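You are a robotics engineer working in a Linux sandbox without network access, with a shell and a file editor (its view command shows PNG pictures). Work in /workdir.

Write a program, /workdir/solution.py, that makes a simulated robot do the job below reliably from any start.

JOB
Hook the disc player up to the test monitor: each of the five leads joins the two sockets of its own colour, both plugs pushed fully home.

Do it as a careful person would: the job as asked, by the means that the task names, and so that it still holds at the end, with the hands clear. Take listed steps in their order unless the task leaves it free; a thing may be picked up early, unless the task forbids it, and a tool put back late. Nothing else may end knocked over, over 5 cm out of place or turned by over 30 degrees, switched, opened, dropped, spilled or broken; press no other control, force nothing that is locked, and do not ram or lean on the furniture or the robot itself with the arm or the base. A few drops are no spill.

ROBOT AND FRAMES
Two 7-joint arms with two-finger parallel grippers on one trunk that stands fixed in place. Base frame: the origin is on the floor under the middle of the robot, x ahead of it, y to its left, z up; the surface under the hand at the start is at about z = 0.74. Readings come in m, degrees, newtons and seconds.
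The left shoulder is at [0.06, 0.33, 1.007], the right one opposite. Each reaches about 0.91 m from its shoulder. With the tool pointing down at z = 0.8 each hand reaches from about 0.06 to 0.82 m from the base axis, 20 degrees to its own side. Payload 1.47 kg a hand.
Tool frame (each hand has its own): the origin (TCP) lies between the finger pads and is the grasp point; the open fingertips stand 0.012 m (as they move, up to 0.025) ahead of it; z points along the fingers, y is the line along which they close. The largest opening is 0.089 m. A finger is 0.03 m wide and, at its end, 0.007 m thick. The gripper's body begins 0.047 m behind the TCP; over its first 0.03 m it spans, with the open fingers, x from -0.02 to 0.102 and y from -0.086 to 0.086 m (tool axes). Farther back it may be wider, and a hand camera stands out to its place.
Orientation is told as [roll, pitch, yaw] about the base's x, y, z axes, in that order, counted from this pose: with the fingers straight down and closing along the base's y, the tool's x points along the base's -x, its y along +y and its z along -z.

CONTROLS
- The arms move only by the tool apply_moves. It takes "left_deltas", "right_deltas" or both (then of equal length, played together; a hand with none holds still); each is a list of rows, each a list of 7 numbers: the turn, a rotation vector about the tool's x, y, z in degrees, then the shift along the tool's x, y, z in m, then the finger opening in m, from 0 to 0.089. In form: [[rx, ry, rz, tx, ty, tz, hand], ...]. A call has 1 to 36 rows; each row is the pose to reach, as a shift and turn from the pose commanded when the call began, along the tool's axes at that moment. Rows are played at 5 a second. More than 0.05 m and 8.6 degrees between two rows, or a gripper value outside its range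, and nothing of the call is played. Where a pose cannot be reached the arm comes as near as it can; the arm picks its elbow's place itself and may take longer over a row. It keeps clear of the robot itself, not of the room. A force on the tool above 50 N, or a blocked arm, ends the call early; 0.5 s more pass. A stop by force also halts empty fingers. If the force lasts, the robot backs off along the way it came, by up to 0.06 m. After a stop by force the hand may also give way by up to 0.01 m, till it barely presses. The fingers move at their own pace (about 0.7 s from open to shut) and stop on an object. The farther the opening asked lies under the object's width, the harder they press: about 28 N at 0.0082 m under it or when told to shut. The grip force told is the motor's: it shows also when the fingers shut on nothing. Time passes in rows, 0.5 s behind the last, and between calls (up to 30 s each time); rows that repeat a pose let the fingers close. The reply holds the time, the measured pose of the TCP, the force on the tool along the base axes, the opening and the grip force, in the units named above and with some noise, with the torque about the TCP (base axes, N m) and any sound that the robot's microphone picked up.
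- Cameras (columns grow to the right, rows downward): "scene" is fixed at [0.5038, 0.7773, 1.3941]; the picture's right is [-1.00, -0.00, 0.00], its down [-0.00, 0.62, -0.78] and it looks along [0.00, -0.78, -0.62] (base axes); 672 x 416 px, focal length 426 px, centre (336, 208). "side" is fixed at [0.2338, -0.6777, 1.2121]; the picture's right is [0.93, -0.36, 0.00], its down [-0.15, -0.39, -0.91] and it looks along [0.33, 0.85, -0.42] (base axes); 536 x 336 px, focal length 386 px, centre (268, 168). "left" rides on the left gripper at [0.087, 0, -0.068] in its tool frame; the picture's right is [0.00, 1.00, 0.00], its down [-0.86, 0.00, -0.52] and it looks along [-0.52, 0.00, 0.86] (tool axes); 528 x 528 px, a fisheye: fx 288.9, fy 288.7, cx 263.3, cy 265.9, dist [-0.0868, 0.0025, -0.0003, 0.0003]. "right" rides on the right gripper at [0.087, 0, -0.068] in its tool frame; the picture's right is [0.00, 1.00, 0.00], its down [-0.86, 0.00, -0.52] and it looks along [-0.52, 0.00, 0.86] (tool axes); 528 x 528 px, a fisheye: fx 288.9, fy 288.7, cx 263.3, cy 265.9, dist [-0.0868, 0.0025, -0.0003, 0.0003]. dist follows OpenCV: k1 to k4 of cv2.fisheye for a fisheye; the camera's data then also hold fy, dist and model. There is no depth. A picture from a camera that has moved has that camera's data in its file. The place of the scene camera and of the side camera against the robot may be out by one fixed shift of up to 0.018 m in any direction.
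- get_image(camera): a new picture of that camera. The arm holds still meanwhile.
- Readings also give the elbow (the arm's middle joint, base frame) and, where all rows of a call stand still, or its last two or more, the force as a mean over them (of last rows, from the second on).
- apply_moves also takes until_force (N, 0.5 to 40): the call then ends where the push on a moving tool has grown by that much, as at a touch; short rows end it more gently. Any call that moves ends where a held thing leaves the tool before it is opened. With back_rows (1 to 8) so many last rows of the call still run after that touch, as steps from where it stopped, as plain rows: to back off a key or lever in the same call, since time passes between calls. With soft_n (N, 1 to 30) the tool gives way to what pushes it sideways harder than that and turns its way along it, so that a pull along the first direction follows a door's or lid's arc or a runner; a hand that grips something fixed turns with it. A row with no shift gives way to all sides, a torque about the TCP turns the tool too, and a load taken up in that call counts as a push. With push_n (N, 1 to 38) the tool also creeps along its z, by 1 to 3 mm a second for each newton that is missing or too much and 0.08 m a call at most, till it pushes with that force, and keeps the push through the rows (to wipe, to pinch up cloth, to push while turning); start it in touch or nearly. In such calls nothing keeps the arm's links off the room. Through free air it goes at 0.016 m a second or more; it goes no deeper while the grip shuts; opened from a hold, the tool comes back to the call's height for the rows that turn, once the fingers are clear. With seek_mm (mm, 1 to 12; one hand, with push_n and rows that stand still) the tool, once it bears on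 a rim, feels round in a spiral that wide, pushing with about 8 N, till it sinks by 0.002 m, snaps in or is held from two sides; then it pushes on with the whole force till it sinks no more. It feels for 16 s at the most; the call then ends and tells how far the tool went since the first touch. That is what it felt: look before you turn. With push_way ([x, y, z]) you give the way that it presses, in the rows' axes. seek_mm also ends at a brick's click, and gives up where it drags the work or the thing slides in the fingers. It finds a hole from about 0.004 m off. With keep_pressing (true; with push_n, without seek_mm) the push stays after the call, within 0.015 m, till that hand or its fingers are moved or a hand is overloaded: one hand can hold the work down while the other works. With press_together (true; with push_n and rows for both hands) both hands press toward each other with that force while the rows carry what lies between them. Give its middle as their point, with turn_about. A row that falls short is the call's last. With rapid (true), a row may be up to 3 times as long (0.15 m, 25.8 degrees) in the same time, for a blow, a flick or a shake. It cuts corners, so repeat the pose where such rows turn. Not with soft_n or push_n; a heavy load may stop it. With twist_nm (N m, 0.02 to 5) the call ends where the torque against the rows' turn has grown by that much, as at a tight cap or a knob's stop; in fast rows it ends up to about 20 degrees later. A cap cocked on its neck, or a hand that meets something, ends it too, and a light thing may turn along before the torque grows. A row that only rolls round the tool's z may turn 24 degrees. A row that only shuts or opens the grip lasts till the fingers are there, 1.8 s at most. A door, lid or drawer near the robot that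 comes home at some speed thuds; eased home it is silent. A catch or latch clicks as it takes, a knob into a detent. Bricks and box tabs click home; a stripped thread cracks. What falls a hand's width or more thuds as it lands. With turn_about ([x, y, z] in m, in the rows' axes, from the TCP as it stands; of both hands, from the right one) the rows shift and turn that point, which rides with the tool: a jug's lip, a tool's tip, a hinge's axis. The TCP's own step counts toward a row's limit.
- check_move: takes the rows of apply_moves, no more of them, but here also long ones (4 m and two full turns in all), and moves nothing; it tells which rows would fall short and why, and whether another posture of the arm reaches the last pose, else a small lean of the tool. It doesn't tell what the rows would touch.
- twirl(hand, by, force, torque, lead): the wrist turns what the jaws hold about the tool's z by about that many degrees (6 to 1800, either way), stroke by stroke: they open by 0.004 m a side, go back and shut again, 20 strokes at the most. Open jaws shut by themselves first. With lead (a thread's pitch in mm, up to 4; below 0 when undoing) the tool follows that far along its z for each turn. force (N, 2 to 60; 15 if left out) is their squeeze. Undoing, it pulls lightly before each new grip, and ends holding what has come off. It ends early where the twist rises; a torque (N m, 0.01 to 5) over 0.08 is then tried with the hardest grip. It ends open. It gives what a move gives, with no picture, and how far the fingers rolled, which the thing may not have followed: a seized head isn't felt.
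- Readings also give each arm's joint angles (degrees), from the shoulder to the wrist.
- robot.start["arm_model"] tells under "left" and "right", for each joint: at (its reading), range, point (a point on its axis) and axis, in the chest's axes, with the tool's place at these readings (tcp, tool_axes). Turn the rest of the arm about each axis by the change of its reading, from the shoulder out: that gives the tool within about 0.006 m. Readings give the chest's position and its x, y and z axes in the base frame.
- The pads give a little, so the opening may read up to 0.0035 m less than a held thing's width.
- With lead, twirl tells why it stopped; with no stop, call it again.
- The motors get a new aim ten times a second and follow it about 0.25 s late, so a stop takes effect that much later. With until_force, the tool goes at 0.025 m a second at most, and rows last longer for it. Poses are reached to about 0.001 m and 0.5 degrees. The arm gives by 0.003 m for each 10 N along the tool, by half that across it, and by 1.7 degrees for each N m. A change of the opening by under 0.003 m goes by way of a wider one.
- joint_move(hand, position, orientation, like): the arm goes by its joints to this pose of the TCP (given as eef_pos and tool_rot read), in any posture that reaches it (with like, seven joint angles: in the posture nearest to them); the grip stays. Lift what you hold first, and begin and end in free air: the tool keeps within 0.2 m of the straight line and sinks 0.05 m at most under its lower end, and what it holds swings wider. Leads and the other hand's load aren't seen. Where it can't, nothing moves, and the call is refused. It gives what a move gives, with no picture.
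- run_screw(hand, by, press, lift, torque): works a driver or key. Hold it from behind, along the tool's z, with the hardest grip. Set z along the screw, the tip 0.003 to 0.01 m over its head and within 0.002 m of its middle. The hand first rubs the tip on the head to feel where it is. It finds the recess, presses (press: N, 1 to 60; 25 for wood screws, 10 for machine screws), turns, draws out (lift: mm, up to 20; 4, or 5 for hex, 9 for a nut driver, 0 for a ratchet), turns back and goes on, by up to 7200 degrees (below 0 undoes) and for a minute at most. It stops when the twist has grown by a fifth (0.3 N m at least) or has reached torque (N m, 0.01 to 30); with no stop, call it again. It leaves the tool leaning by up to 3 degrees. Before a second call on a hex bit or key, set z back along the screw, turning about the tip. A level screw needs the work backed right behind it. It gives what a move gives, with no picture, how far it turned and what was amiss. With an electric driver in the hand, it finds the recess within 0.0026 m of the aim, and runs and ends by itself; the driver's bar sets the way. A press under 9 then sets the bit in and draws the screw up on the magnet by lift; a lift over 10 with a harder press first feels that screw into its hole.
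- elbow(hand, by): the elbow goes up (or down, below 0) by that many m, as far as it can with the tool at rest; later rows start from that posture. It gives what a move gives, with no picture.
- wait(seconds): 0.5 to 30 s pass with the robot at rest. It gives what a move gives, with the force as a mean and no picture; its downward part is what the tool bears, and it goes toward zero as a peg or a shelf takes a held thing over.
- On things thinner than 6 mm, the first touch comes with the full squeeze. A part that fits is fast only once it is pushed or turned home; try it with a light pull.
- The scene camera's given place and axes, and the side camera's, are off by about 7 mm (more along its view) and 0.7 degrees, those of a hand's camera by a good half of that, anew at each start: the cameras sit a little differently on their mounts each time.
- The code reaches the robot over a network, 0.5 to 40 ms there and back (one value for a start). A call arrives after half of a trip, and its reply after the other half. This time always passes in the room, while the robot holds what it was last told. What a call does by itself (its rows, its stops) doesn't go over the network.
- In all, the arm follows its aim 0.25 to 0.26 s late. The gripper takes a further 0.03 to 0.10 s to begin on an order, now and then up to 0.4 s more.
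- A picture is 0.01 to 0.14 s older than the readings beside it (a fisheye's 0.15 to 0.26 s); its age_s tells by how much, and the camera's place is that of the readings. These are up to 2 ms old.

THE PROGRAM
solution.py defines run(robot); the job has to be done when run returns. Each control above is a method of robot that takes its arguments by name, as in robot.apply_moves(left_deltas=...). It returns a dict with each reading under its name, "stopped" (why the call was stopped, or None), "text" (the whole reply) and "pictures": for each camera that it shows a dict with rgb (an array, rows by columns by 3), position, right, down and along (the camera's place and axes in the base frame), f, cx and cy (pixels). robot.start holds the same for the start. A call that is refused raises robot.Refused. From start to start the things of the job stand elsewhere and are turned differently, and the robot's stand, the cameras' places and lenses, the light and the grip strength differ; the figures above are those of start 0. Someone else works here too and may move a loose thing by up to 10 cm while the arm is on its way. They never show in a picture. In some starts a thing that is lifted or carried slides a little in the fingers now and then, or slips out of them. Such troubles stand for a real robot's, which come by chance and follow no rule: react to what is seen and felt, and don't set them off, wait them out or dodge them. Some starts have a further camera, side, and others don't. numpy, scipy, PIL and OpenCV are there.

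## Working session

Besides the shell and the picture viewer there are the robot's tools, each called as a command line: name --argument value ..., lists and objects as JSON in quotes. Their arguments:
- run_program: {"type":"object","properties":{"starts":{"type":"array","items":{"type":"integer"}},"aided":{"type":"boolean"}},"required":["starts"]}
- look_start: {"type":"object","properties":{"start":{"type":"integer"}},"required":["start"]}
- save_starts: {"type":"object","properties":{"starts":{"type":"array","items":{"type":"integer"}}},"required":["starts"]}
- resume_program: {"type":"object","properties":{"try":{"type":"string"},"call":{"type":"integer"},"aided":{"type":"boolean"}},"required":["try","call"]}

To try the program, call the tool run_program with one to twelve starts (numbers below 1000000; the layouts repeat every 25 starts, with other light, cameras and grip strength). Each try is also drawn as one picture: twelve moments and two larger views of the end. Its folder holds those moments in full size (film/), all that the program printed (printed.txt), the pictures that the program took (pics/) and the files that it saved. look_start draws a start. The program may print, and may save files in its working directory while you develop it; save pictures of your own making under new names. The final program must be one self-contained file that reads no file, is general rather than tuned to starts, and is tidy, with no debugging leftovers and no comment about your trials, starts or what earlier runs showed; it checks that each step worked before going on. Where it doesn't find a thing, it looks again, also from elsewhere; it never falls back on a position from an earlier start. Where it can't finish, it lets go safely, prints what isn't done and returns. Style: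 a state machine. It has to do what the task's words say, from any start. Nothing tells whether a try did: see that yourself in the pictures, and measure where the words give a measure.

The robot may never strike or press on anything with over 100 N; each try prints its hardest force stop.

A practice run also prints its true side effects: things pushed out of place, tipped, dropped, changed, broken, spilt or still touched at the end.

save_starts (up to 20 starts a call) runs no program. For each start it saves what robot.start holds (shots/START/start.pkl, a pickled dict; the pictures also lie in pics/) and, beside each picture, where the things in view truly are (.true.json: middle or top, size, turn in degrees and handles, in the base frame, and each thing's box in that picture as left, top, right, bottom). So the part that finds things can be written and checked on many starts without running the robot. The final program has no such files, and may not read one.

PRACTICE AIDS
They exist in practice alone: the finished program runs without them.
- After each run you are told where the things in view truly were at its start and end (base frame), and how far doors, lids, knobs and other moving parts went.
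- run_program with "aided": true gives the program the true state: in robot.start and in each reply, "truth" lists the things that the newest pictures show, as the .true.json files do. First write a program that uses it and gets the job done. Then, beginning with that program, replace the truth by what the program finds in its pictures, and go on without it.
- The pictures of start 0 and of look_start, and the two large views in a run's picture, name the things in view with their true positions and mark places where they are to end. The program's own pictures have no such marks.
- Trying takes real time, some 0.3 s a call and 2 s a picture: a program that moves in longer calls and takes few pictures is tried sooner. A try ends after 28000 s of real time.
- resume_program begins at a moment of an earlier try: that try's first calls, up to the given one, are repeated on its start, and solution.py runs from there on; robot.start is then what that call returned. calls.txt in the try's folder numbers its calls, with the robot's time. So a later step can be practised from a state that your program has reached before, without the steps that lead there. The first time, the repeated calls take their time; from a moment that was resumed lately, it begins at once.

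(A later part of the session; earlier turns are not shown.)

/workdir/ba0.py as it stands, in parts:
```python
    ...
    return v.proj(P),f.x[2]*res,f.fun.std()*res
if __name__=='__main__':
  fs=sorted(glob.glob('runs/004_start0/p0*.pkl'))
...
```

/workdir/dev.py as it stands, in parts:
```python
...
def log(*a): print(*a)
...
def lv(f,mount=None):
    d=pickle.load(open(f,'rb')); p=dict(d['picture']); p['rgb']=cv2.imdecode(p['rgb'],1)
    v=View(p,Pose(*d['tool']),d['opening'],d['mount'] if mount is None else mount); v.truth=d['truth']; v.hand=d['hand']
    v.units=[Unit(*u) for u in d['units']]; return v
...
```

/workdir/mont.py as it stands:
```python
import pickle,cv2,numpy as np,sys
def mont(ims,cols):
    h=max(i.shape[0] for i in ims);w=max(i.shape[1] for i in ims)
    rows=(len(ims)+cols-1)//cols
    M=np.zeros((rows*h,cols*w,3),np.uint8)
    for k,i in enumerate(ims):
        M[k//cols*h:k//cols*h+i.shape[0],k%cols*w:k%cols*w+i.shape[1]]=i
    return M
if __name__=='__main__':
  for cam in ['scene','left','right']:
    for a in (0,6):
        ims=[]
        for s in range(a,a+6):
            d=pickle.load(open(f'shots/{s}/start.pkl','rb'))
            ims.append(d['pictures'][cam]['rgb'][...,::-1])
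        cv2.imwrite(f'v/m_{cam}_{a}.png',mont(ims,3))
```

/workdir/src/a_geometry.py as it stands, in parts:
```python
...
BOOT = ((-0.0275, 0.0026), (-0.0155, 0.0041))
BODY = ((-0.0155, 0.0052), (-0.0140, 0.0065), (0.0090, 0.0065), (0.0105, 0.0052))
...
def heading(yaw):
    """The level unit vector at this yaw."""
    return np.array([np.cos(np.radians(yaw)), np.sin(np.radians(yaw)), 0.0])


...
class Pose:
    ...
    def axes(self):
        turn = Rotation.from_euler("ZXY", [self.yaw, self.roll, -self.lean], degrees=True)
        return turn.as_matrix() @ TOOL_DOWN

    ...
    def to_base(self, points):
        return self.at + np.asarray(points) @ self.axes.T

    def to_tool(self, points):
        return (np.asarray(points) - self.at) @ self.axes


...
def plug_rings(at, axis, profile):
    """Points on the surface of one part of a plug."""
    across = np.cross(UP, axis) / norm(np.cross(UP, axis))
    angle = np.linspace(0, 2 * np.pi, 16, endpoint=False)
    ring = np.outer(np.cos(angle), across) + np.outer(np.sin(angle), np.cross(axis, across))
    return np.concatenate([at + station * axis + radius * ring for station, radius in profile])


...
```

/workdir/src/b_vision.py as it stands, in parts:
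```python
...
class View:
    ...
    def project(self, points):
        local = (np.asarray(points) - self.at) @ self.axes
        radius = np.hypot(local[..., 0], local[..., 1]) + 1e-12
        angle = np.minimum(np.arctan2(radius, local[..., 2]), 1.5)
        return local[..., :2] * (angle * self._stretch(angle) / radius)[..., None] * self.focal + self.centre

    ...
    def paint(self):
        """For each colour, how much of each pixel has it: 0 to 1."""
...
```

run_program --starts '[1,10]' --aided true

```text
start 1: the program ran to its end; ended at 1866 s after 1095 calls; force stops 0; side effects: none; picture: runs/008_start1/film.png
truly, at the start (base frame, m): red phono lead middle [0.423, 0.048, 0.743]; red plug middle [0.395, 0.298, 0.746], turned 18.0 degrees; red plug middle [0.456, -0.201, 0.746], turned 22.0 degrees; white phono lead middle [0.509, 0.112, 0.743]; white plug middle [0.496, 0.363, 0.746], turned 18.0 degrees; white plug middle [0.527, -0.139, 0.746], turned 14.0 degrees; green phono lead middle [0.552, 0.172, 0.743]; green plug middle [0.559, 0.423, 0.746], turned 8.0 degrees; green plug middle [0.558, -0.079, 0.746], turned 12.0 degrees; orange phono lead middle [0.59, 0.087, 0.744]; orange plug middle [0.587, 0.337, 0.746], turned 163.0 degrees; orange plug middle [0.581, -0.163, 0.746], turned 173.0 degrees; blue phono lead middle [0.639, 0.161, 0.743]; blue plug middle [0.65, 0.413, 0.746], turned 9.0 degrees; blue plug middle [0.634, -0.09, 0.746], turned 18.0 degrees
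truly, at the end (base frame, m): red phono lead middle [0.542, 0.165, 0.752]; red plug middle [0.698, 0.291, 0.772], turned 104.0 degrees; red plug middle [0.491, -0.065, 0.748], turned 39.0 degrees; white phono lead middle [0.474, 0.11, 0.743]; white plug middle [0.542, 0.306, 0.747], turned 134.0 degrees; white plug middle [0.589, -0.084, 0.747], turned 40.0 degrees; green phono lead middle [0.567, 0.214, 0.756]; green plug middle [0.696, 0.357, 0.772], turned -89.0 degrees; green plug middle [0.617, 0.062, 0.749], turned -36.0 degrees; orange phono lead middle [0.566, 0.103, 0.754]; orange plug middle [0.7, 0.225, 0.772], turned -88.0 degrees; orange plug middle [0.659, 0.023, 0.772], turned -94.0 degrees; blue phono lead middle [0.535, 0.157, 0.746]; blue plug middle [0.67, 0.368, 0.747], turned 148.0 degrees; blue plug middle [0.385, -0.045, 0.747], turned -36.0 degrees; blue damper middle [0.503, 0.526, 0.753], turned -90.0 degrees
Not done: the red lead is not home in the monitor.
Not done: the green lead is not home in the monitor.
Not done: the blue lead is not home in the player and the monitor.
Not done: the white lead is not home in the player and the monitor.

start 10: the program ran to its end; ended at 1535 s after 957 calls; force stops 0; side effects: none; picture: runs/008_start10/film.png
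truly, at the start (base frame, m): red phono lead middle [0.43, 0.064, 0.743]; red plug middle [0.429, 0.315, 0.746], turned 9.0 degrees; red plug middle [0.445, -0.187, 0.746], turned 19.0 degrees; white phono lead middle [0.438, 0.029, 0.744]; white plug middle [0.496, 0.274, 0.746], turned 169.0 degrees; white plug middle [0.399, -0.219, 0.746], turned 1.0 degrees; green phono lead middle [0.572, 0.026, 0.743]; green plug middle [0.559, 0.277, 0.746], turned 18.0 degrees; green plug middle [0.59, -0.225, 0.746], turned 14.0 degrees; orange phono lead middle [0.591, 0.15, 0.743]; orange plug middle [0.583, 0.401, 0.746], turned 12.0 degrees; orange plug middle [0.603, -0.102, 0.746], turned 21.0 degrees; blue phono lead middle [0.639, 0.087, 0.743]; blue plug middle [0.628, 0.339, 0.746], turned 14.0 degrees; blue plug middle [0.655, -0.164, 0.746], turned 23.0 degrees
truly, at the end (base frame, m): red phono lead middle [0.575, 0.066, 0.76]; red plug middle [0.669, 0.233, 0.772], turned 112.0 degrees; red plug middle [0.687, -0.104, 0.772], turned 91.0 degrees; white phono lead middle [0.49, 0.012, 0.746]; white plug middle [0.546, 0.117, 0.747], turned -10.0 degrees; white plug middle [0.523, 0.158, 0.75], turned -35.0 degrees; green phono lead middle [0.558, 0.163, 0.753]; green plug middle [0.67, 0.299, 0.772], turned -138.0 degrees; green plug middle [0.65, 0.013, 0.749], turned -161.0 degrees; orange phono lead middle [0.562, 0.084, 0.753]; orange plug middle [0.667, 0.167, 0.772], turned 101.0 degrees; orange plug middle [0.686, -0.038, 0.772], turned 90.0 degrees; blue phono lead middle [0.543, 0.104, 0.749]; blue plug middle [0.669, 0.266, 0.772], turned -104.0 degrees; blue plug middle [0.518, -0.139, 0.747], turned 1.0 degrees; blue damper middle [0.503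, 0.476, 0.753], turned -90.0 degrees
Not done: the green lead is not home in the monitor.
Not done: the blue lead is not home in the monitor.
Not done: the white lead is not home in the player and the monitor.
```

```bash
cd /workdir; grep -v '^   #' runs/008_start10/log.txt | grep -v STATE | cut -c1-200 | head -110
```

```text
calibrate [ 9.0000e-04 -4.3000e-03  4.7000e-03  6.0000e-04  1.0700e-02  7.3000e-03
  6.7440e-01  2.3460e-01  7.7140e-01 -2.2636e+00] [240, 155, 240, 167, 204] fit 0.26 1.0
calibrate [ 2.500e-03  1.000e-04 -4.200e-03 -4.700e-03  2.200e-03  9.000e-04
  6.959e-01 -3.900e-02  7.735e-01  5.945e-01] [240, 144, 240, 175, 212] fit 0.15 1.0
units [(array([0.6744, 0.2346, 0.7714]), -2.3, False), (array([ 0.6959, -0.039 ,  0.7735]), 0.6, True)]
plugs [('r', [0.444, -0.188], -90.0, 1.0), ('r', [0.426, 0.312], 90.0, 0.99), ('o', [0.604, -0.1], -90.0, 0.99), ('o', [0.58, 0.4], 96.0, 0.96), ('g', [0.592, -0.226], -84.0, 1.0), ('g', [0.558, 0.274
STEP blue right [ 0.6584 -0.1616  0.7458] -84.0 0 0.0  None
refined [ 0.6547 -0.1641  0.7458] -87.0448 0.9529 by [-0.0037 -0.0025  0.    ]
room (0.025, 0.0012) short 0.0014
held [-1.42 -2.45 -0.54] 0.97
unit [ 0.6958 -0.0386  0.7735] 0.6561 by [ 0.0002 -0.0001  0.    ]
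held [14.29 -0.89 -0.95] 0.81
BACK OUT slid
plugs [('r', [0.445, -0.188], -90.0, 1.0), ('r', [0.427, 0.312], 90.0, 0.99), ('o', [0.605, -0.102], -90.0, 0.98), ('o', [0.583, 0.4], 90.0, 0.98), ('g', [0.593, -0.226], -84.0, 1.0), ('g', [0.559, 0.
STEP blue left [0.6427 0.3685 0.7458] 60.0 0 -0.0  None
refined [0.6427 0.368  0.7458] 59.9941 0.9242 by [ 0.0001 -0.0005  0.    ]
room (0.025, 0.0046) short -0.0011
held [ 1.05 -1.96 -0.27] 0.91
unit [0.674  0.2348 0.7714] -2.1531 by [ 0.0002 -0.0006  0.    ]
held [ 1.19 -1.63 -1.83] 0.89
aimed [-2.0648 -0.9183  0.0658]
pushed [6.7072 0.457  0.157 ]
home 0.0135 [-12.1   2.1   4.1]
seated blue [-0.73 -0.31  0.15] 0.96
plugs [('r', [0.445, -0.189], -90.0, 0.99), ('r', [0.427, 0.313], 90.0, 0.99), ('o', [0.605, -0.101], -90.0, 0.98), ('o', [0.581, 0.401], 90.0, 0.97), ('g', [0.591, -0.227], -90.0, 1.0), ('g', [0.557,
STEP blue right [ 0.5352 -0.0872  0.7458] -126.0 0 0.0  None
refined [ 0.5314 -0.0914  0.7458] -125.2543 0.935 by [-0.0037 -0.0042  0.    ]
room (0.025, 0.0012) short -0.0007
held [-0.7  -3.14  0.16] 0.89
unit [ 0.6958 -0.0387  0.7735] 0.6075 by [ 0.0003 -0.0002  0.    ]
held [11.91 -0.57 -1.05] 0.82
BACK OUT slid
plugs [('r', [0.445, -0.19], -90.0, 0.99), ('r', [0.427, 0.312], 90.0, 0.99), ('o', [0.605, -0.102], -90.0, 0.98), ('o', [0.583, 0.4], 90.0, 0.98), ('g', [0.591, -0.228], -90.0, 1.0), ('g', [0.555, 0.
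STEP blue right [ 0.5389 -0.0475  0.7458] -72.0 0 0.0  None
refined [ 0.5381 -0.0526  0.7458] -75.0935 0.9248 by [-0.0008 -0.0051  0.    ]
room (0.025, 0.0012) short -0.0008
held [-0.2  -1.98 -0.97] 0.92
unit [ 0.696  -0.0382  0.7735] 0.7127 by [0.0008 0.0004 0.    ]
held [12.14 -0.61 -1.24] 0.82
BACK OUT slid
plugs [('r', [0.443, -0.188], -90.0, 1.0), ('r', [0.427, 0.312], 90.0, 0.99), ('o', [0.605, -0.1], -84.0, 0.98), ('o', [0.581, 0.4], 90.0, 0.96), ('g', [0.591, -0.226], -90.0, 0.99), ('g', [0.557, 0.2
plugs [('r', [0.443, -0.186], -90.0, 1.0), ('r', [0.429, 0.31], 90.0, 0.91), ('o', [0.605, -0.098], -84.0, 0.99), ('o', [0.583, 0.398], 90.0, 0.97), ('g', [0.591, -0.224], -84.0, 1.0), ('g', [0.557, 0
plugs [('r', [0.443, -0.186], -90.0, 1.0), ('r', [0.427, 0.314], 90.0, 1.0), ('o', [0.605, -0.098], -84.0, 0.99), ('o', [0.583, 0.398], 90.0, 0.97), ('g', [0.591, -0.224], -84.0, 1.0), ('g', [0.557, 0
STEP blue right [ 0.5031 -0.0716  0.7458] -102.0 0 0.0  None
refined [ 0.5034 -0.0776  0.7458] -94.565 0.9402 by [ 0.0002 -0.006   0.    ]
room (0.025, 0.0012) short -0.0008
held [-0.27 -2.17 -0.32] 0.93
unit [ 0.6955 -0.0383  0.7735] 0.6905 by [0.0002 0.0002 0.    ]
held [11.88 -0.53 -0.85] 0.84
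BACK OUT slid
plugs [('r', [0.445, -0.189], -90.0, 0.99), ('r', [0.427, 0.313], 90.0, 0.99), ('o', [0.605, -0.101], -90.0, 0.98), ('o', [0.581, 0.401], 96.0, 0.98), ('g', [0.593, -0.225], -84.0, 1.0), ('g', [0.555,
STEP blue right [ 0.5469 -0.0773  0.7458] -84.0 0 0.0  None
refined [ 0.5453 -0.0795  0.7458] -83.0082 0.9401 by [-0.0016 -0.0021  0.    ]
room (0.025, 0.0012) short -0.0004
held [-0.22 -2.57 -1.  ] 0.91
unit [ 0.6962 -0.0384  0.7735] 0.7566 by [0.0009 0.0001 0.    ]
held [13.06 -0.8  -1.02] 0.81
BACK OUT slid
plugs [('r', [0.445, -0.189], -90.0, 1.0), ('r', [0.427, 0.313], 90.0, 0.99), ('o', [0.605, -0.101], -90.0, 0.98), ('o', [0.581, 0.401], 96.0, 0.97), ('g', [0.591, -0.227], -90.0, 1.0), ('g', [0.557, 
STEP blue right [ 0.539  -0.0512  0.7458] -66.0 0 0.0  None
refined [ 0.5388 -0.0577  0.7458] -68.7929 0.9378 by [-0.0001 -0.0065  0.    ]
room (0.025, 0.0012) short 0.0004
held [-0.2  -1.92 -0.83] 0.92
unit [ 0.6957 -0.0383  0.7735] 0.5766 by [0.0003 0.0001 0.    ]
held [12.24 -0.84 -1.07] 0.82
BACK OUT slid
plugs [('r', [0.445, -0.189], -90.0, 1.0), ('r', [0.427, 0.313], 90.0, 0.99), ('o', [0.605, -0.101], -90.0, 0.99), ('o', [0.581, 0.401], 90.0, 0.98), ('g', [0.593, -0.225], -84.0, 1.0), ('g', [0.555, 
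STEP blue right [ 0.515  -0.0553  0.7458] -78.0 0 0.0  None
refined [ 0.5143 -0.0593  0.7458] -79.4224 0.9324 by [-0.0007 -0.004   0.    ]
room (0.025, 0.0012) short 0.0008
held [ 0.09 -2.   -0.92] 0.92
unit [ 0.6959 -0.0382  0.7735] 0.6575 by [0.0004 0.0002 0.    ]
held [12.12 -0.41 -1.14] 0.84
BACK OUT slid
plugs [('r', [0.427, 0.313], 90.0, 0.99), ('r', [0.443, -0.187], -90.0, 0.99), ('o', [0.605, -0.099], -84.0, 0.99), ('o', [0.581, 0.401], 96.0, 0.98), ('g', [0.593, -0.225], -84.0, 0.99), ('g', [0.555
STEP blue right [ 0.547  -0.1234  0.7458] -90.0 0 0.0  None
refined [ 0.5444 -0.1262  0.7458] -91.3828 0.9403 by [-0.0026 -0.0028  0.    ]
room (0.025, 0.0012) short -0.0002
held [-0.73 -2.66 -0.45] 0.93
unit [ 0.6966 -0.0381  0.7735] 0.727 by [0.0015 0.0005 0.    ]
held [11.32 -0.56 -1.14] 0.82
BACK OUT slid
plugs [('r', [0.445, -0.189], -90.0, 0.99), ('r', [0.427, 0.313], 90.0, 0.99), ('o', [0.605, -0.101], -90.0, 0.99), ('o', [0.581, 0.401], 90.0, 0.96), ('g', [0.593, -0.225], -84.0, 1.0), ('g', [0.555,
plugs [('r', [0.443, -0.187], -90.0, 1.0), ('r', [0.429, 0.311], 90.0, 0.9), ('o', [0.603, -0.099], -90.0, 0.99), ('o', [0.583, 0.399], 90.0, 0.97), ('g', [0.591, -0.225], -84.0, 1.0), ('g', [0.557, 0
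plugs [('r', [0.443, -0.187], -90.0, 1.0), ('r', [0.429, 0.313], 90.0, 0.99), ('o', [0.603, -0.099], -90.0, 0.99), ('o', [0.583, 0.399], 90.0, 0.97), ('g', [0.591, -0.225], -84.0, 1.0), ('g', [0.557, 
STEP blue right [ 0.5451 -0.0694  0.7458] -78.0 0 0.0  None
refined [ 0.5462 -0.0789  0.7458] -80.1839 0.9302 by [ 0.0011 -0.0095  0.    ]
room (0.025, 0.0012) short 0.0003
held [-0.8  -1.96 -1.07] 0.92
unit [ 0.6956 -0.0386  0.7735] 0.6269 by [ 0.0001 -0.      0.    ]
held [ 9.98 -0.2  -0.94] 0.84
BACK OUT slid
plugs [('r', [0.445, -0.189], -90.0, 0.99), ('r', [0.427, 0.313], 90.0, 0.99), ('o', [0.605, -0.101], -90.0, 0.99), ('o', [0.581, 0.401], 90.0, 0.97), ('g', [0.593, -0.225], -84.0, 1.0), ('g', [0.555,
STEP blue right [ 0.5292 -0.0574  0.7458] -78.0 0 0.0  None
refined [ 0.5277 -0.0611  0.7458] -79.4473 0.9276 by [-0.0015 -0.0037  0.    ]
room (0.025, 0.0012) short 0.0008
held [-0.98 -1.78 -0.59] 0.92
unit [ 0.6953 -0.0388  0.7735] 0.597 by [-0.0004 -0.0001  0.    ]
held [10.97 -0.43 -1.28] 0.82
BACK OUT slid
plugs [('r', [0.443, -0.187], -90.0, 1.0), ('r', [0.427, 0.313], 90.0, 0.99), ('o', [0.605, -0.101], -90.0, 0.98), ('o', [0.581, 0.401], 90.0, 0.96), ('g', [0.593, -0.227], -84.0, 0.99), ('g', [0.555,
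STEP blue right [ 0.5311 -0.0354  0.7458] -66.0 0 0.0  None
refined [ 0.5316 -0.0413  0.7458] -68.7538 0.9427 by [ 0.0005 -0.0059  0.    ]
room (0.025, 0.0012) short 0.0007
held [-0.54 -2.07 -1.16] 0.92
unit [ 0.696  -0.0384  0.7735] 0.6183 by [0.0004 0.0003 0.    ]
held [12.68 -0.32 -0.85] 0.8
BACK OUT slid
plugs [('r', [0.427, 0.313], 90.0, 0.99), ('r', [0.443, -0.187], -90.0, 0.99), ('o', [0.605, -0.101], -90.0, 0.99), ('o', [0.581, 0.401], 90.0, 0.97), ('g', [0.591, -0.227], -90.0, 1.0), ('g', [0.557,
STEP orange left [0.5812 0.4007 0.7458] 90.0 0 -0.0  None
```

```bash
cd /workdir; sed -n 1,125p runs/008_start10/log.txt | cut -c1-175; tail -3 runs/008_start10/log.txt | cut -c1-100; grep VIEW runs/008_start10/log.txt | tail -1;  grep VIEW runs/008_start1/log.txt | tail -1; du -sh runs; df -h /workdir | tail -1
```

```text
STATE FIND_UNITS
   #1 t=2.4 apply  l n9 [0.5495, 0.2596, 0.9608] [0.0, -21.9, -0.1] F[0.73, -0.08, -0.04] w0.0887 r n9 [0.5483, -0.0813, 0.9612] [-0.1, -21.9, -0.1] F[-0.2, -0.08, 0.1] w0.088
   #2 VIEW 0 left real 4
   #3 VIEW 1 right real 8
STATE CALIBRATE
   #4 t=5.7 apply  l n5 [0.4805, 0.2305, 0.9729] [0.1, -0.3, -0.1] F[-0.5, 0.12, 0.12] w0.0887 r n5 [0.4988, -0.0408, 0.972] [0.1, -0.2, 0.1] F[-0.67, 0.3, -0.24] w0.0889 
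   #5 VIEW 2 left real 12
   #6 VIEW 3 right real 13
   #7 t=7.5 apply  l n6 [0.5383, 0.2398, 0.8509] [20.5, -13.9, 4.9] F[0.61, 0.05, -0.41] w0.0887 r n6 [0.5554, -0.0533, 0.8519] [-20.5, -13.7, -4.6] F[0.35, 0.27, -0.43] w0.08
   #8 VIEW 4 left real 17
   #9 VIEW 5 right real 18
   #10 t=9.3 apply  l n6 [0.5614, 0.23, 0.8439] [0.2, -25.0, -0.2] F[-0.13, -0.21, 0.24] w0.0887 r n6 [0.5754, -0.0408, 0.8432] [-0.2, -25.3, 0.1] F[0.06, 0.23, 0.22] w0.0889 
   #11 VIEW 6 left real 21
   #12 VIEW 7 right real 23
   #13 t=11.8 apply  l n9 [0.5793, 0.2499, 0.8324] [0.2, 0.0, 40.3] F[0.13, -0.06, 0.19] w0.0887 r n9 [0.596, -0.0615, 0.8339] [-0.1, 0.2, -40.2] F[-0.33, -0.21, 0.01] w0.0889
   #14 VIEW 8 left real 27
   #15 VIEW 9 right real 29
   #16 t=14.0 apply  l n8 [0.5907, 0.2303, 0.8132] [-0.3, 0.2, -0.2] F[0.26, 0.11, 0.19] w0.0887 r n8 [0.6056, -0.0418, 0.8126] [0.0, -0.2, 0.1] F[0.04, 0.34, 0.24] w0.0889 
   #17 VIEW 10 left real 33
   #18 VIEW 11 right real 34
calibrate [ 9.0000e-04 -4.3000e-03  4.7000e-03  6.0000e-04  1.0700e-02  7.3000e-03
  6.7440e-01  2.3460e-01  7.7140e-01 -2.2636e+00] [240, 155, 240, 167, 204] fit 0.26 1.0
calibrate [ 2.500e-03  1.000e-04 -4.200e-03 -4.700e-03  2.200e-03  9.000e-04
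  6.959e-01 -3.900e-02  7.735e-01  5.945e-01] [240, 144, 240, 175, 212] fit 0.15 1.0
units [(array([0.6744, 0.2346, 0.7714]), -2.3, False), (array([ 0.6959, -0.039 ,  0.7735]), 0.6, True)]
STATE PLAN
   #19 t=18.4 apply  l n9 [0.5046, 0.3461, 0.9994] [0.1, -0.2, 0.2] F[-0.63, 0.1, 0.43] w0.0887 r n9 [0.5048, -0.1537, 0.9978] [0.0, -0.2, 0.0] F[-0.21, -0.21, 0.59] w0.0889 
   #20 VIEW 12 left real 42
   #21 VIEW 13 right real 45
plugs [('r', [0.444, -0.188], -90.0, 1.0), ('r', [0.426, 0.312], 90.0, 0.99), ('o', [0.604, -0.1], -90.0, 0.99), ('o', [0.58, 0.4], 96.0, 0.96), ('g', [0.592, -0.226], -84.0, 
STEP blue right [ 0.6584 -0.1616  0.7458] -84.0 0 0.0  None
STATE TAKE_PLUG
   #22 t=25.0 apply  r n16 [0.6581, -0.1613, 0.8315] [-0.4, 0.1, -83.8] F[0.02, -0.08, -0.22] w0.0248 
   #23 VIEW 14 right real 55
refined [ 0.6547 -0.1641  0.7458] -87.0448 0.9529 by [-0.0037 -0.0025  0.    ]
   #24 t=26.5 apply  r n2 [0.6552, -0.158, 0.8021] [0.1, 0.0, -87.2] F[-0.9, -0.1, -0.5] w0.0248 
   #25 t=27.8 apply {'until_force': 8} r n2 [0.6545, -0.1609, 0.7827] [0.1, 0.0, -87.2] F[-0.2, -0.2, 0.4] w0.0248 
   #26 t=29.6 apply {'until_force': 5} r n6 [0.6544, -0.1585, 0.7674] [0.2, 0.0, -87.2] F[0.4, -1.1, 1.5] w0.0248 
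room (0.025, 0.0012) short 0.0014
   #27 t=31.0 apply  r n3 [0.6545, -0.1584, 0.7664] [0.2, 0.0, -87.2] F[0.04, 0.0, 0.11] w0.0129 
   #28 VIEW 15 right real 65
held [-1.42 -2.45 -0.54] 0.97
STATE CARRY
   #29 t=36.0 apply  r n19 [0.6397, -0.0726, 0.8491] [0.0, 0.3, 0.7] F[0.15, 0.35, 0.05] w0.0129 
   #30 VIEW 16 right real 82
unit [ 0.6958 -0.0386  0.7735] 0.6561 by [ 0.0002 -0.0001  0.    ]
STATE INSERT
   #31 t=37.1 apply  r n2 [0.6466, -0.0716, 0.8142] [0.0, -0.2, 0.6] F[-0.3, 0.8, 0.3] w0.0129 
   #32 t=38.7 apply {'until_force': 8} r n5 [0.6464, -0.0715, 0.794] [-0.1, -0.2, 0.6] F[0.9, 0.8, 0.8] w0.0129 
   #33 t=40.2 apply  r n5 [0.6554, -0.0731, 0.7942] [-0.1, -0.2, 0.6] F[0.2, -0.03, -0.05] w0.0129 
   #34 VIEW 17 right real 96
held [14.29 -0.89 -0.95] 0.81
BACK OUT slid
   #35 t=42.3 apply  r n4 [0.6121, -0.0726, 0.8442] [-0.1, -0.1, 0.6] F[1.3, 0.7, 0.0] w0.0129 
STATE LAY_DOWN
   #36 t=47.1 apply  r n18 [0.5343, -0.0818, 0.8448] [-0.3, -0.1, -122.7] F[-0.8, 0.3, 0.0] w0.0129 
   #37 t=50.8 apply {'until_force': 5} r n16 [0.5346, -0.0819, 0.7662] [-0.3, -0.1, -122.6] F[-0.7, -0.2, 0.2] w0.0129 
   #38 t=52.2 apply  r n3 [0.5347, -0.0814, 0.7663] [-0.3, -0.1, -122.6] F[0.11, -0.32, -0.07] w0.0195 
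   #39 t=53.5 apply  r n4 [0.5359, -0.0802, 0.832] [-0.3, -0.1, -122.6] F[1.8, 0.6, -0.2] w0.0195 
STATE PLAN
   #40 t=58.2 apply  l n21 [0.5043, 0.3484, 0.9993] [0.1, -0.2, -0.3] F[-0.24, 0.22, -0.17] w0.0887 r n21 [0.5042, -0.1518, 0.9982] [-0.1, -0.1, 0.0] F[0.02, -0.16, 0.3] w0.08
   #41 VIEW 18 left real 142
   #42 VIEW 19 right real 144
plugs [('r', [0.445, -0.188], -90.0, 1.0), ('r', [0.427, 0.312], 90.0, 0.99), ('o', [0.605, -0.102], -90.0, 0.98), ('o', [0.583, 0.4], 90.0, 0.98), ('g', [0.593, -0.226], -84.
STEP blue left [0.6427 0.3685 0.7458] 60.0 0 -0.0  None
STATE TAKE_PLUG
   #43 t=63.9 apply  l n12 [0.6407, 0.3697, 0.8306] [0.1, 0.0, 60.0] F[0.09, 0.16, -0.13] w0.0242 
   #44 VIEW 20 left real 153
refined [0.6427 0.368  0.7458] 59.9941 0.9242 by [ 0.0001 -0.0005  0.    ]
   #45 t=65.4 apply  l n2 [0.6401, 0.3634, 0.806] [0.1, -0.1, 60.0] F[0.1, -0.6, 0.1] w0.0242 
   #46 t=66.7 apply {'until_force': 8} l n2 [0.6405, 0.363, 0.7862] [0.1, 0.0, 60.0] F[-0.5, -0.2, -0.8] w0.0242 
   #47 t=68.4 apply {'until_force': 5} l n6 [0.6409, 0.3647, 0.7683] [0.1, 0.0, 60.0] F[-0.3, -0.3, -0.1] w0.0242 
room (0.025, 0.0046) short -0.0011
   #48 t=70.0 apply  l n3 [0.6409, 0.3647, 0.7697] [0.1, 0.0, 60.0] F[0.12, -0.11, 0.26] w0.0132 
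   #49 VIEW 21 left real 162
held [ 1.05 -1.96 -0.27] 0.91
STATE CARRY
   #50 t=74.2 apply  l n16 [0.6223, 0.2703, 0.8503] [-0.3, -0.1, -1.7] F[0.49, 0.2, -0.12] w0.0132 
   #51 VIEW 22 left real 177
unit [0.674  0.2348 0.7714] -2.1531 by [ 0.0002 -0.0006  0.    ]
STATE INSERT
   #52 t=75.6 apply  l n2 [0.6268, 0.2698, 0.816] [0.0, 0.1, -2.1] F[1.3, 0.1, 0.3] w0.0132 
   #53 t=77.1 apply {'until_force': 8} l n5 [0.6283, 0.2686, 0.7944] [0.1, 0.2, -2.1] F[0.1, 0.5, -0.5] w0.0132 
   #54 t=78.4 apply  l n4 [0.6346, 0.2702, 0.7955] [0.0, 0.2, -2.1] F[0.33, 0.06, -0.05] w0.0132 
   #55 VIEW 23 left real 193
held [ 1.19 -1.63 -1.83] 0.89
   #56 t=80.3 apply  l n4 [0.6419, 0.2681, 0.7955] [0.0, 0.2, -2.1] F[-0.2, 0.9, 0.1] w0.0132 
aimed [-2.0648 -0.9183  0.0658]
   #57 t=83.5 apply {'until_force': 6} l n14 [0.6508, 0.2691, 0.7957] [0.1, 0.4, -2.1] F[0.4, -0.5, 0.0] w0.0132 ["stopped in row 13 (left hand): the force on the tool changed
pushed [6.7072 0.457  0.157 ]
   #58 t=85.0 apply {'until_force': 15} l n5 [0.6513, 0.2692, 0.7956] [0.2, 0.3, -2.4] F[-7.2, 2.2, 2.6] w0.0132 
   #59 t=86.5 apply {'until_force': 15} l n5 [0.6557, 0.2688, 0.7955] [0.3, 0.3, -2.3] F[-7.9, 2.5, 2.9] w0.0132 ['heard: snap']
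   #60 t=87.7 apply {'until_force': 10} l n3 [0.6577, 0.2691, 0.7954] [0.3, 0.6, -2.4] F[-12.1, 2.1, 4.1] w0.0132 
home 0.0135 [-12.1   2.1   4.1]
STATE RELEASE
   #61 t=88.4 apply  l n1 [0.6575, 0.2692, 0.7953] [0.2, 0.2, -2.4] F[-0.1, 1.7, -3.4] w0.0132 
   #62 t=89.7 apply  l n3 [0.6579, 0.2684, 0.7972] [-0.2, -0.1, -2.4] F[-0.36, 0.12, -0.61] w0.0229 
   #63 t=91.4 apply  l n6 [0.6572, 0.2701, 0.8619] [-0.2, -0.2, -2.4] F[-0.2, -0.1, 0.25] w0.0229 
   #64 VIEW 24 left real 228
seated blue [-0.73 -0.31  0.15] 0.96
STATE PLAN
   #65 t=94.2 apply  l n9 [0.5068, 0.3475, 1.0013] [0.4, 0.3, 0.0] F[-0.61, 0.11, 0.27] w0.0884 r n9 [0.5054, -0.1519, 1.0002] [-0.1, -0.1, 0.0] F[0.33, -0.22, 0.13] w0.0883 
   #66 VIEW 25 left real 233
   #67 VIEW 26 right real 235
plugs [('r', [0.445, -0.189], -90.0, 0.99), ('r', [0.427, 0.313], 90.0, 0.99), ('o', [0.605, -0.101], -90.0, 0.98), ('o', [0.581, 0.401], 90.0, 0.97), ('g', [0.591, -0.227], -
STEP blue right [ 0.5352 -0.0872  0.7458] -126.0 0 0.0  None
STATE TAKE_PLUG
   #68 t=100.2 apply  r n20 [0.5335, -0.0876, 0.8307] [-0.2, 0.0, -126.0] F[-0.17, 0.23, -0.07] w0.0254 
   #69 VIEW 27 right real 244
refined [ 0.5314 -0.0914  0.7458] -125.2543 0.935 by [-0.0037 -0.0042  0.    ]
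   #70 t=101.7 apply  r n2 [0.5352, -0.0869, 0.8014] [-0.2, 0.0, -125.5] F[0.4, 0.0, 0.6] w0.0254 
   #71 t=102.9 apply {'until_force': 8} r n2 [0.5341, -0.0872, 0.7831] [-0.2, 0.0, -125.5] F[-0.1, -0.4, -0.9] w0.0254 
   #72 t=104.7 apply {'until_force': 5} r n6 [0.534, -0.0869, 0.7653] [-0.2, 0.0, -125.5] F[0.6, 0.0, -0.4] w0.0254 
room (0.025, 0.0012) short -0.0007
   #73 t=106.0 apply  r n3 [0.5344, -0.0869, 0.7655] [0.1, 0.0, -125.2] F[-0.07, -0.15, 0.01] w0.0127 
   #74 VIEW 28 right real 255
held [-0.7  -3.14  0.16] 0.89
STATE CARRY
   #75 t=111.7 apply  r n24 [0.6409, -0.0741, 0.8495] [0.0, 0.0, 0.3] F[0.31, 0.15, -0.2] w0.0127 
   #76 VIEW 29 right real 276
unit [ 0.6958 -0.0387  0.7735] 0.6075 by [ 0.0003 -0.0002  0.    ]
STATE INSERT
   #77 t=112.7 apply  r n2 [0.6461, -0.0708, 0.8143] [0.0, -0.1, 0.8] F[1.5, -0.7, 1.6] w0.0127 
   #78 t=114.2 apply {'until_force': 8} r n5 [0.6471, -0.0721, 0.7922] [0.0, 0.0, 0.8] F[-0.1, -0.3, -0.1] w0.0127 
   #79 t=115.8 apply  r n5 [0.6549, -0.0719, 0.7923] [0.0, 0.0, 0.8] F[0.24, -0.04, -0.33] w0.0127 
STATE PLAN
STATE CHECK
   #957 t=1534.6 apply  l n9 [0.51, 0.3481, 0.9992] [0.0, 0.0, 0.1] F[-0.27, -0.14, -0.31] w0.0887 r
   #956 VIEW 287 right real 3980
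   #1089 VIEW 333 right real 4765
640M	runs
/dev/vda        252G  2.1G   80G   3% /
```

```bash
cd /workdir; cat > t3.py <<'E'
from dev import *
import re
def events(d):
    "held-views: (view, colour, hand, kind, middle, axis)"
    out=[];view=None
    for l in open(d+'/log.txt'):
        if 'VIEW' in l: view=int(l.split()[2])
        if l.startswith('STEP'): col=l.split()[1]
        if l.startswith('STATE'): st=l.split()[1]
        if l.startswith('refined'): at=np.array(re.search(r'\[(.*?)\]',l).group(1).split(),float)
        if l.startswith('held'):
            if st=='TAKE_PLUG':
                v=lv(f'{d}/v{view:03d}.pkl'); mid=v.tool.to_tool(at)*[1,0,1]; ax=heading(v.tool.yaw)@v.tool.axes
            out.append((view,col,st,mid,ax))
    return out
def crop(v,col,mid,ax,z=4,paint=True):
    x0,y0=int(v.centre[0])-40,int(v.centre[1])-10
    im=cv2.resize(v.rgb[y0:y0+140,x0:x0+80,::-1],None,fx=z,fy=z,interpolation=cv2.INTER_CUBIC)
    im=np.clip(im*1.5,0,255).astype(np.uint8)
    pm=cv2.resize(v.paint[col][y0:y0+140,x0:x0+80],None,fx=z,fy=z); pm=cv2.cvtColor((pm*255).astype(np.uint8),cv2.COLOR_GRAY2BGR)
    for part in (BODY,BOOT):
        p=(v.project(plug_rings(v.tool.to_base(mid),v.tool.axes@ax,part))-[x0,y0]+0.5)*z-0.5
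        cv2.polylines(pm,[cv2.convexHull(np.round(p).astype(np.int32))],True,(0,0,255),1)
    return np.hstack([im,pm]) if paint else im
if __name__=='__main__':
  ims=[]
  for d in ('runs/008_start10','runs/008_start1'):
    seen=set()
    for view,col,st,mid,ax in events(d):
        v=lv(f'{d}/v{view:03d}.pkl')
        if (col,st,v.hand) in seen or v.hand=='left' and d.endswith('10'): continue
        seen.add((col,st,v.hand))
        if st=='INSERT' or col in('white','blue'):
            im=crop(v,col,mid,ax,3); cv2.putText(im,f'{view}{v.hand[0]} {st[:3]}',(5,20),0,0.6,(0,255,255),1); ims.append(im)
  print(len(ims)); cv2.imwrite('v/a.png',mont(ims[:20],5))
E
python3 t3.py
```

```text
19
```

View /workdir/v/a.png

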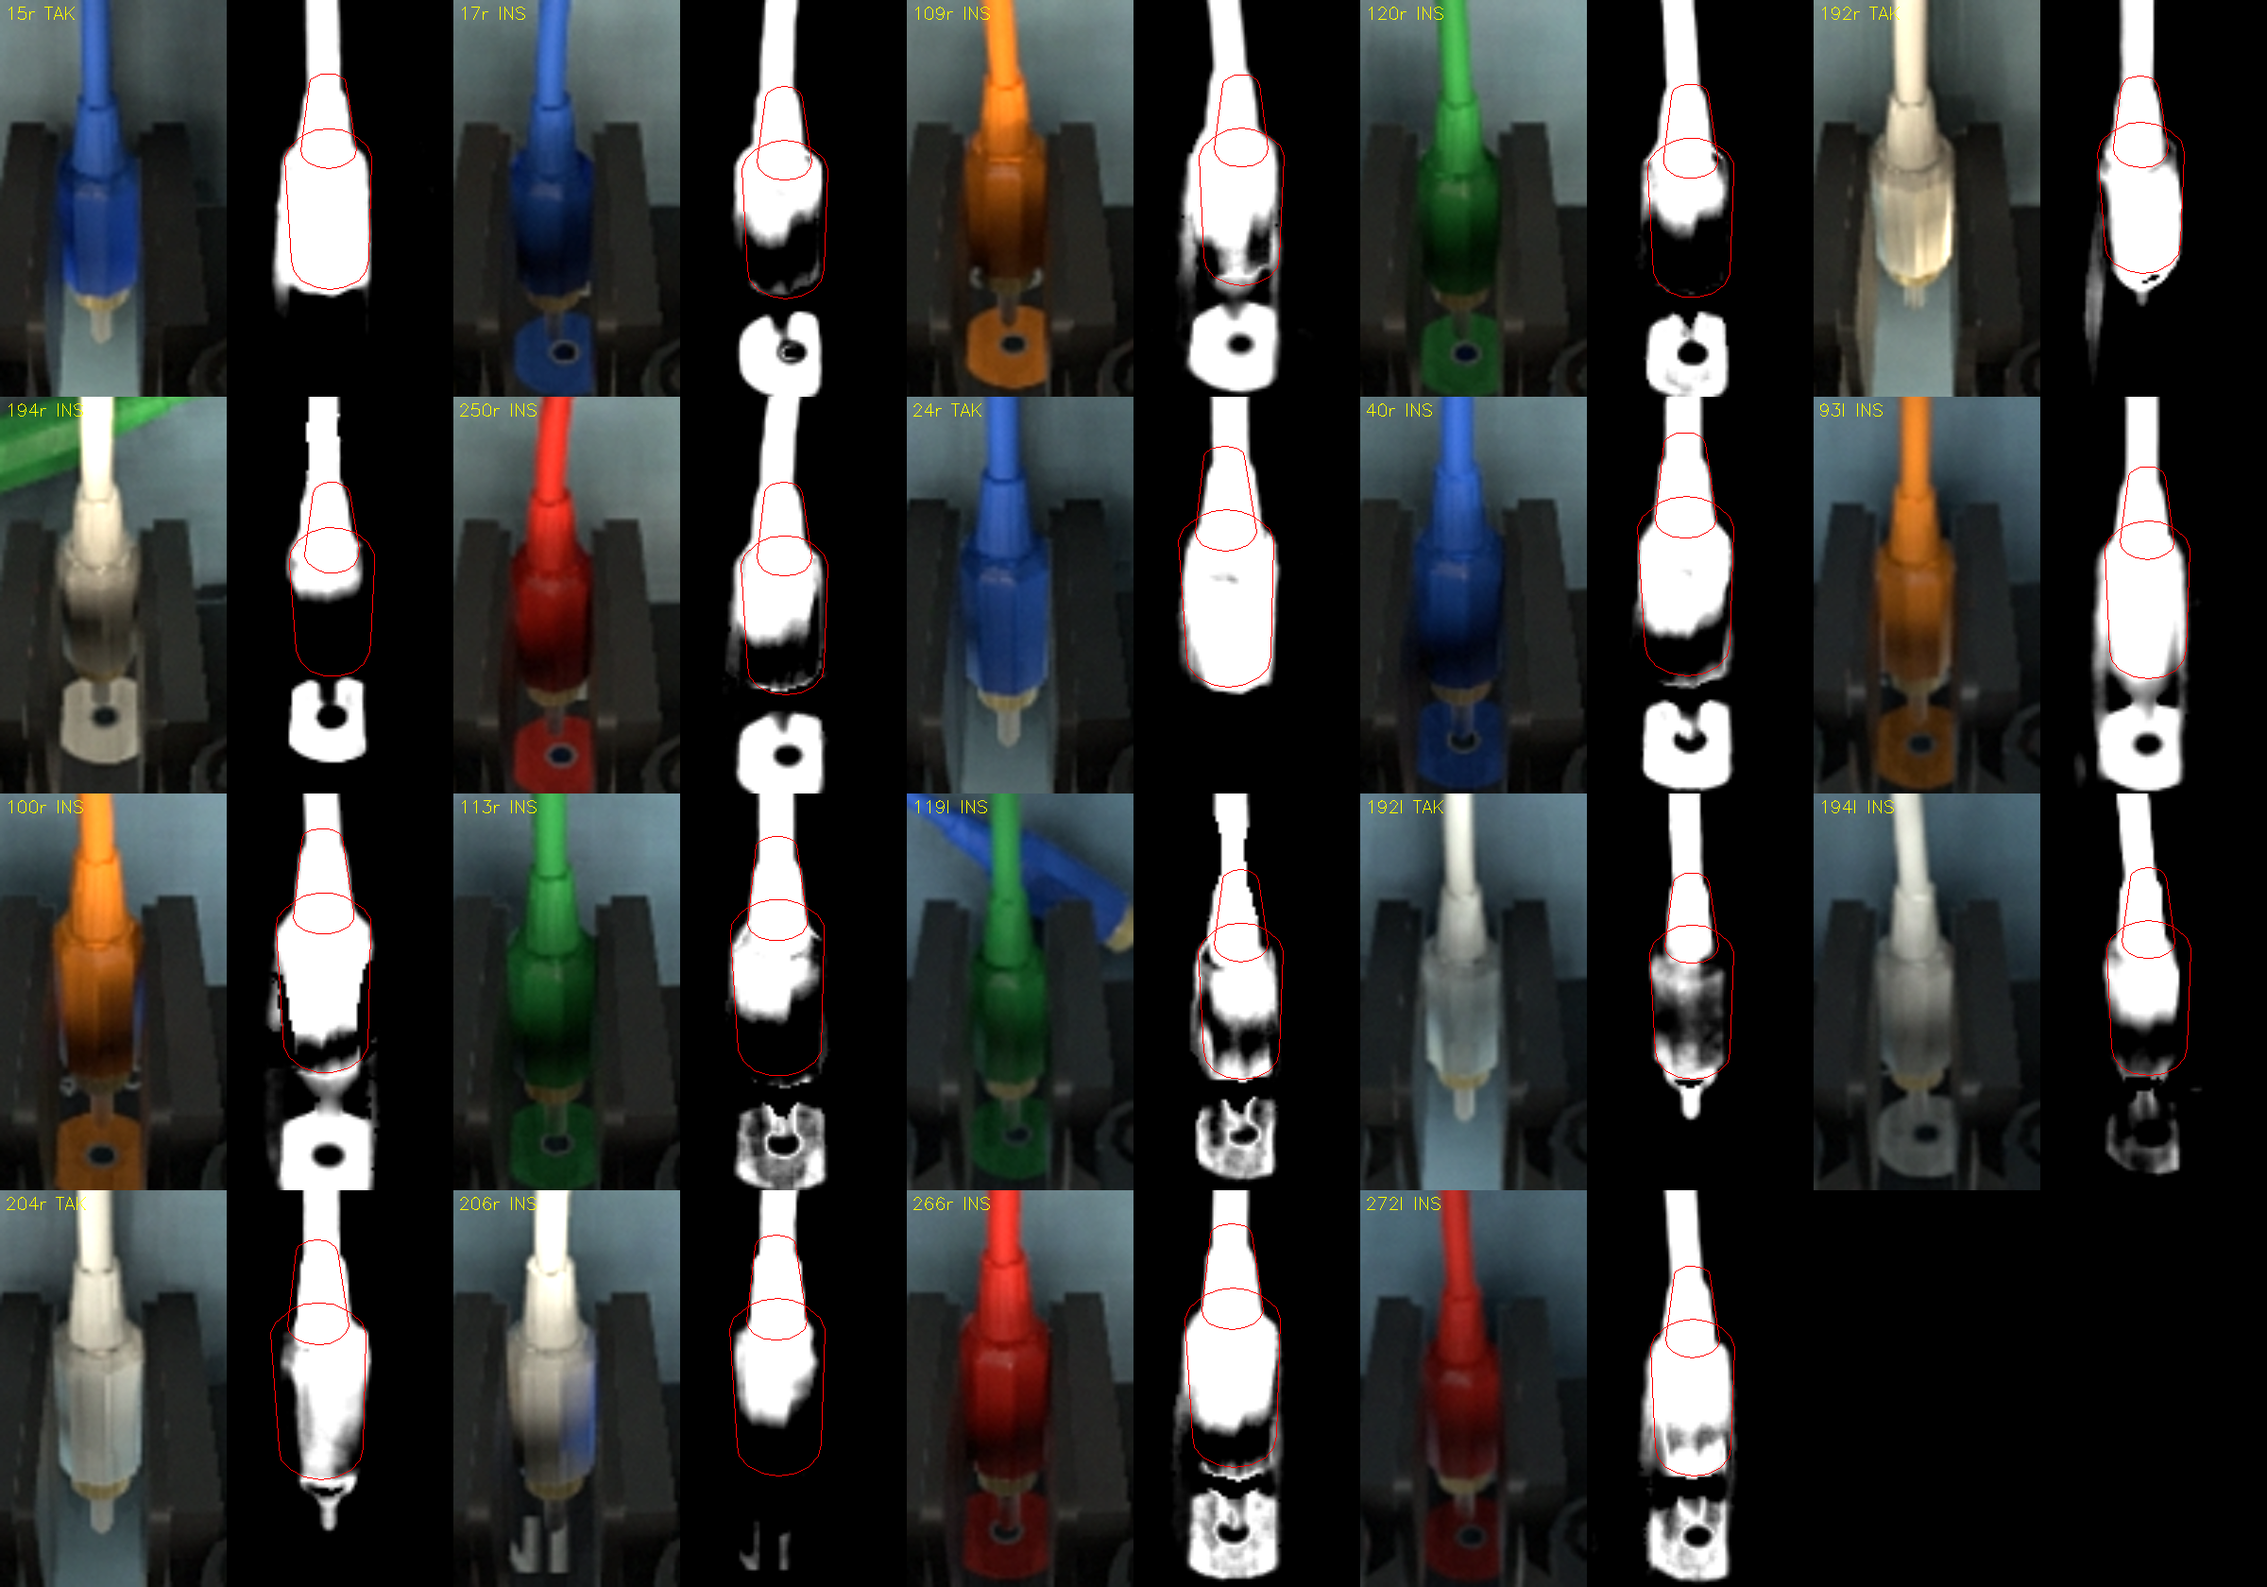

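```bash
cd /workdir; for s in 10 1; do echo "== $s"; grep -v '^   #' runs/008_start$s/log.txt | grep -E '^(units|STEP|aimed|pushed|home|seated|GIVE|BACK|unit not|unit moved)' | cut -c1-150 | awk '{ if ($1=="STEP") {step=$2" "$3" "$(NF-1)" "$NF; if ($0 ~ /cable|Plug/) print "   ",$0} else if ($0!="BACK OUT slid") print step,"|",$0}' ; done | cut -c1-190
```

```text
== 10
 | units [(array([0.6744, 0.2346, 0.7714]), -2.3, False), (array([ 0.6959, -0.039 ,  0.7735]), 0.6, True)]
blue left -0.0 None | aimed [-2.0648 -0.9183  0.0658]
blue left -0.0 None | pushed [6.7072 0.457  0.157 ]
blue left -0.0 None | home 0.0135 [-12.1   2.1   4.1]
blue left -0.0 None | seated blue [-0.73 -0.31  0.15] 0.96
orange left -0.0 None | aimed [-2.7432  0.2303 -0.2818]
orange left -0.0 None | pushed [ 7.8173  0.5803 -0.2381]
orange left -0.0 None | home 0.0179 [ 2.6 -0.8 -1.3]
orange left -0.0 None | seated orange [-0.14  0.21 -0.66] 0.96
orange right 0.0 None | aimed [-3.5724 -0.5032 -0.564 ]
orange right 0.0 None | pushed [ 8.4361  1.0181 -2.8494]
orange right 0.0 None | home 0.02 [-12.4  -0.5  -1.8]
orange right 0.0 None | seated orange [-0.48 -0.3   0.14] 0.97
green left -0.0 None | aimed [-2.1941  0.6667 -0.1826]
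green left -0.0 None | pushed [ 6.8099  0.5296 -0.2826]
green left -0.0 None | home 0.0139 [ 2.8 -0.2 -0.7]
green left -0.0 None | seated green [-0.31 -0.48  0.73] 0.97
white left -0.0 None | GIVE UP blocked
white left -0.0 None | GIVE UP blocked
    STEP white left [0.4841 0.1063 0.7435] 20.8285 0.0 0.0 cable Plug(colour='white', at=array([0.48188565, 0.06228005, 0.7457629 ]), yaw=np.float64(25.0)
white left -0.0 None | GIVE UP blocked
    STEP white left [0.481  0.1357 0.7435] -15.555 0.0 0.0 cable Plug(colour='white', at=array([0.51877249, 0.12006533, 0.7457629 ]), yaw=np.float64(25.0)
white left -0.0 None | GIVE UP blocked
white left -0.0 None | GIVE UP blocked
    STEP white left [0.4762 0.1119 0.7435] 21.9232 0.0 0.0 cable Plug(colour='white', at=array([0.45247872, 0.03967738, 0.7457629 ]), yaw=np.float64(25.0)
    STEP white left [0.4639 0.0793 0.7435] 38.4552 0.0 0.0 cable Plug(colour='white', at=array([0.50909619, 0.04999475, 0.7457629 ]), yaw=np.float64(113.0
red left -0.0 None | aimed [-2.9195  0.483   0.3649]
red left -0.0 None | pushed [ 7.5732  0.7977 -0.3051]
red left -0.0 None | home 0.0142 [-11.9   2.7   2. ]
red left -0.0 None | seated red [-0.81 -0.14  0.18] 0.96
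red right 0.0 None | aimed [-3.1651  0.5904  0.4665]
red right 0.0 None | pushed [ 8.3584  0.2396 -2.0162]
red right 0.0 None | home 0.0141 [-12.6  -0.2   0.3]
red right 0.0 None | seated red [-0.63 -0.19  0.09] 0.97
== 1
 | units [(array([0.7096, 0.2901, 0.7717]), 2.0, False), (array([ 0.6727, -0.0107,  0.7737]), -3.4, True)]
    STEP blue left [0.6416 0.0991 0.7437] 94.0794 0.0 0.0 cable Plug(colour='blue', at=array([ 0.63183986, -0.00515592,  0.74597569]), yaw=np.float64(86.5
blue left 0.74597569]), yaw=np.float64(86.5 | GIVE UP no cable
    STEP blue left [0.6414 0.1199 0.7437] 89.9178 0.0 0.0 cable Plug(colour='blue', at=array([0.63361713, 0.01555425, 0.74597569]), yaw=np.float64(86.5628
blue left 0.74597569]), yaw=np.float64(86.5628 | GIVE UP no cable
    STEP blue left [0.6395 0.1413 0.7437] 98.7405 0.0 0.0 cable Plug(colour='blue', at=array([0.63486435, 0.03885827, 0.74597569]), yaw=np.float64(86.5489
blue right 0.0 None | unit not located
blue right 0.0 None | unit not located
blue right 0.0 None | unit not located
blue right 0.0 None | unit not located
blue right 0.0 None | unit not located
blue right 0.0 None | unit not located
blue right 0.0 None | unit not located
blue right 0.0 None | unit not located
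blue right 0.0 None | unit not located
blue right 0.0 None | unit not located
blue right 0.0 None | unit not located
blue right 0.0 None | unit not located
blue right 0.0 None | unit not located
blue right 0.0 None | unit not located
blue right 0.0 None | unit not located
blue right 0.0 None | unit not located
blue right 0.0 None | unit not located
blue right 0.0 None | unit not located
orange right 10.0 None | unit not located
orange right 10.0 None | unit not located
orange right 10.0 None | unit not located
orange left -0.0 None | aimed [-3.0447 -0.127  -0.5943]
orange left -0.0 None | pushed [ 5.8231  0.6935 -0.0062]
orange left -0.0 None | home 0.0122 [ 0.3  0.  -0.9]
orange left -0.0 None | seated orange [ 0.01  0.11 -0.01] 0.97
orange right 10.0 None | aimed [-3.2365  0.0115  0.5854]
orange right 10.0 None | pushed [ 9.2746e+00  2.4000e-03 -2.3214e+00]
orange right 10.0 None | home 0.0163 [-12.7  -1.3   2.6]
orange right 10.0 None | seated orange [-0.32 -0.31  0.04] 0.97
green left 0.0 None | aimed [-3.3549 -0.7136  1.0212]
green left 0.0 None | pushed [ 6.036   0.935  -1.3946]
green left 0.0 None | home 0.0149 [-1.3  1.6 -2. ]
green left 0.0 None | seated green [ 0.2  -0.56  0.5 ] 0.97
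    STEP green left [0.4991 0.2635 0.7437] 63.8348 0.0 0.0 cable Plug(colour='green', at=array([0.47298731, 0.26974388, 0.74597569]), yaw=np.float64(40.0)
red left -0.0 None | aimed [-3.3451  0.2566  0.7194]
red left -0.0 None | pushed [ 5.4306  0.6755 -0.6382]
red left -0.0 None | home 0.0109 [-13.3   3.9   3.8]
red left -0.0 None | seated red [-0.72 -0.09  0.26] 0.97
```

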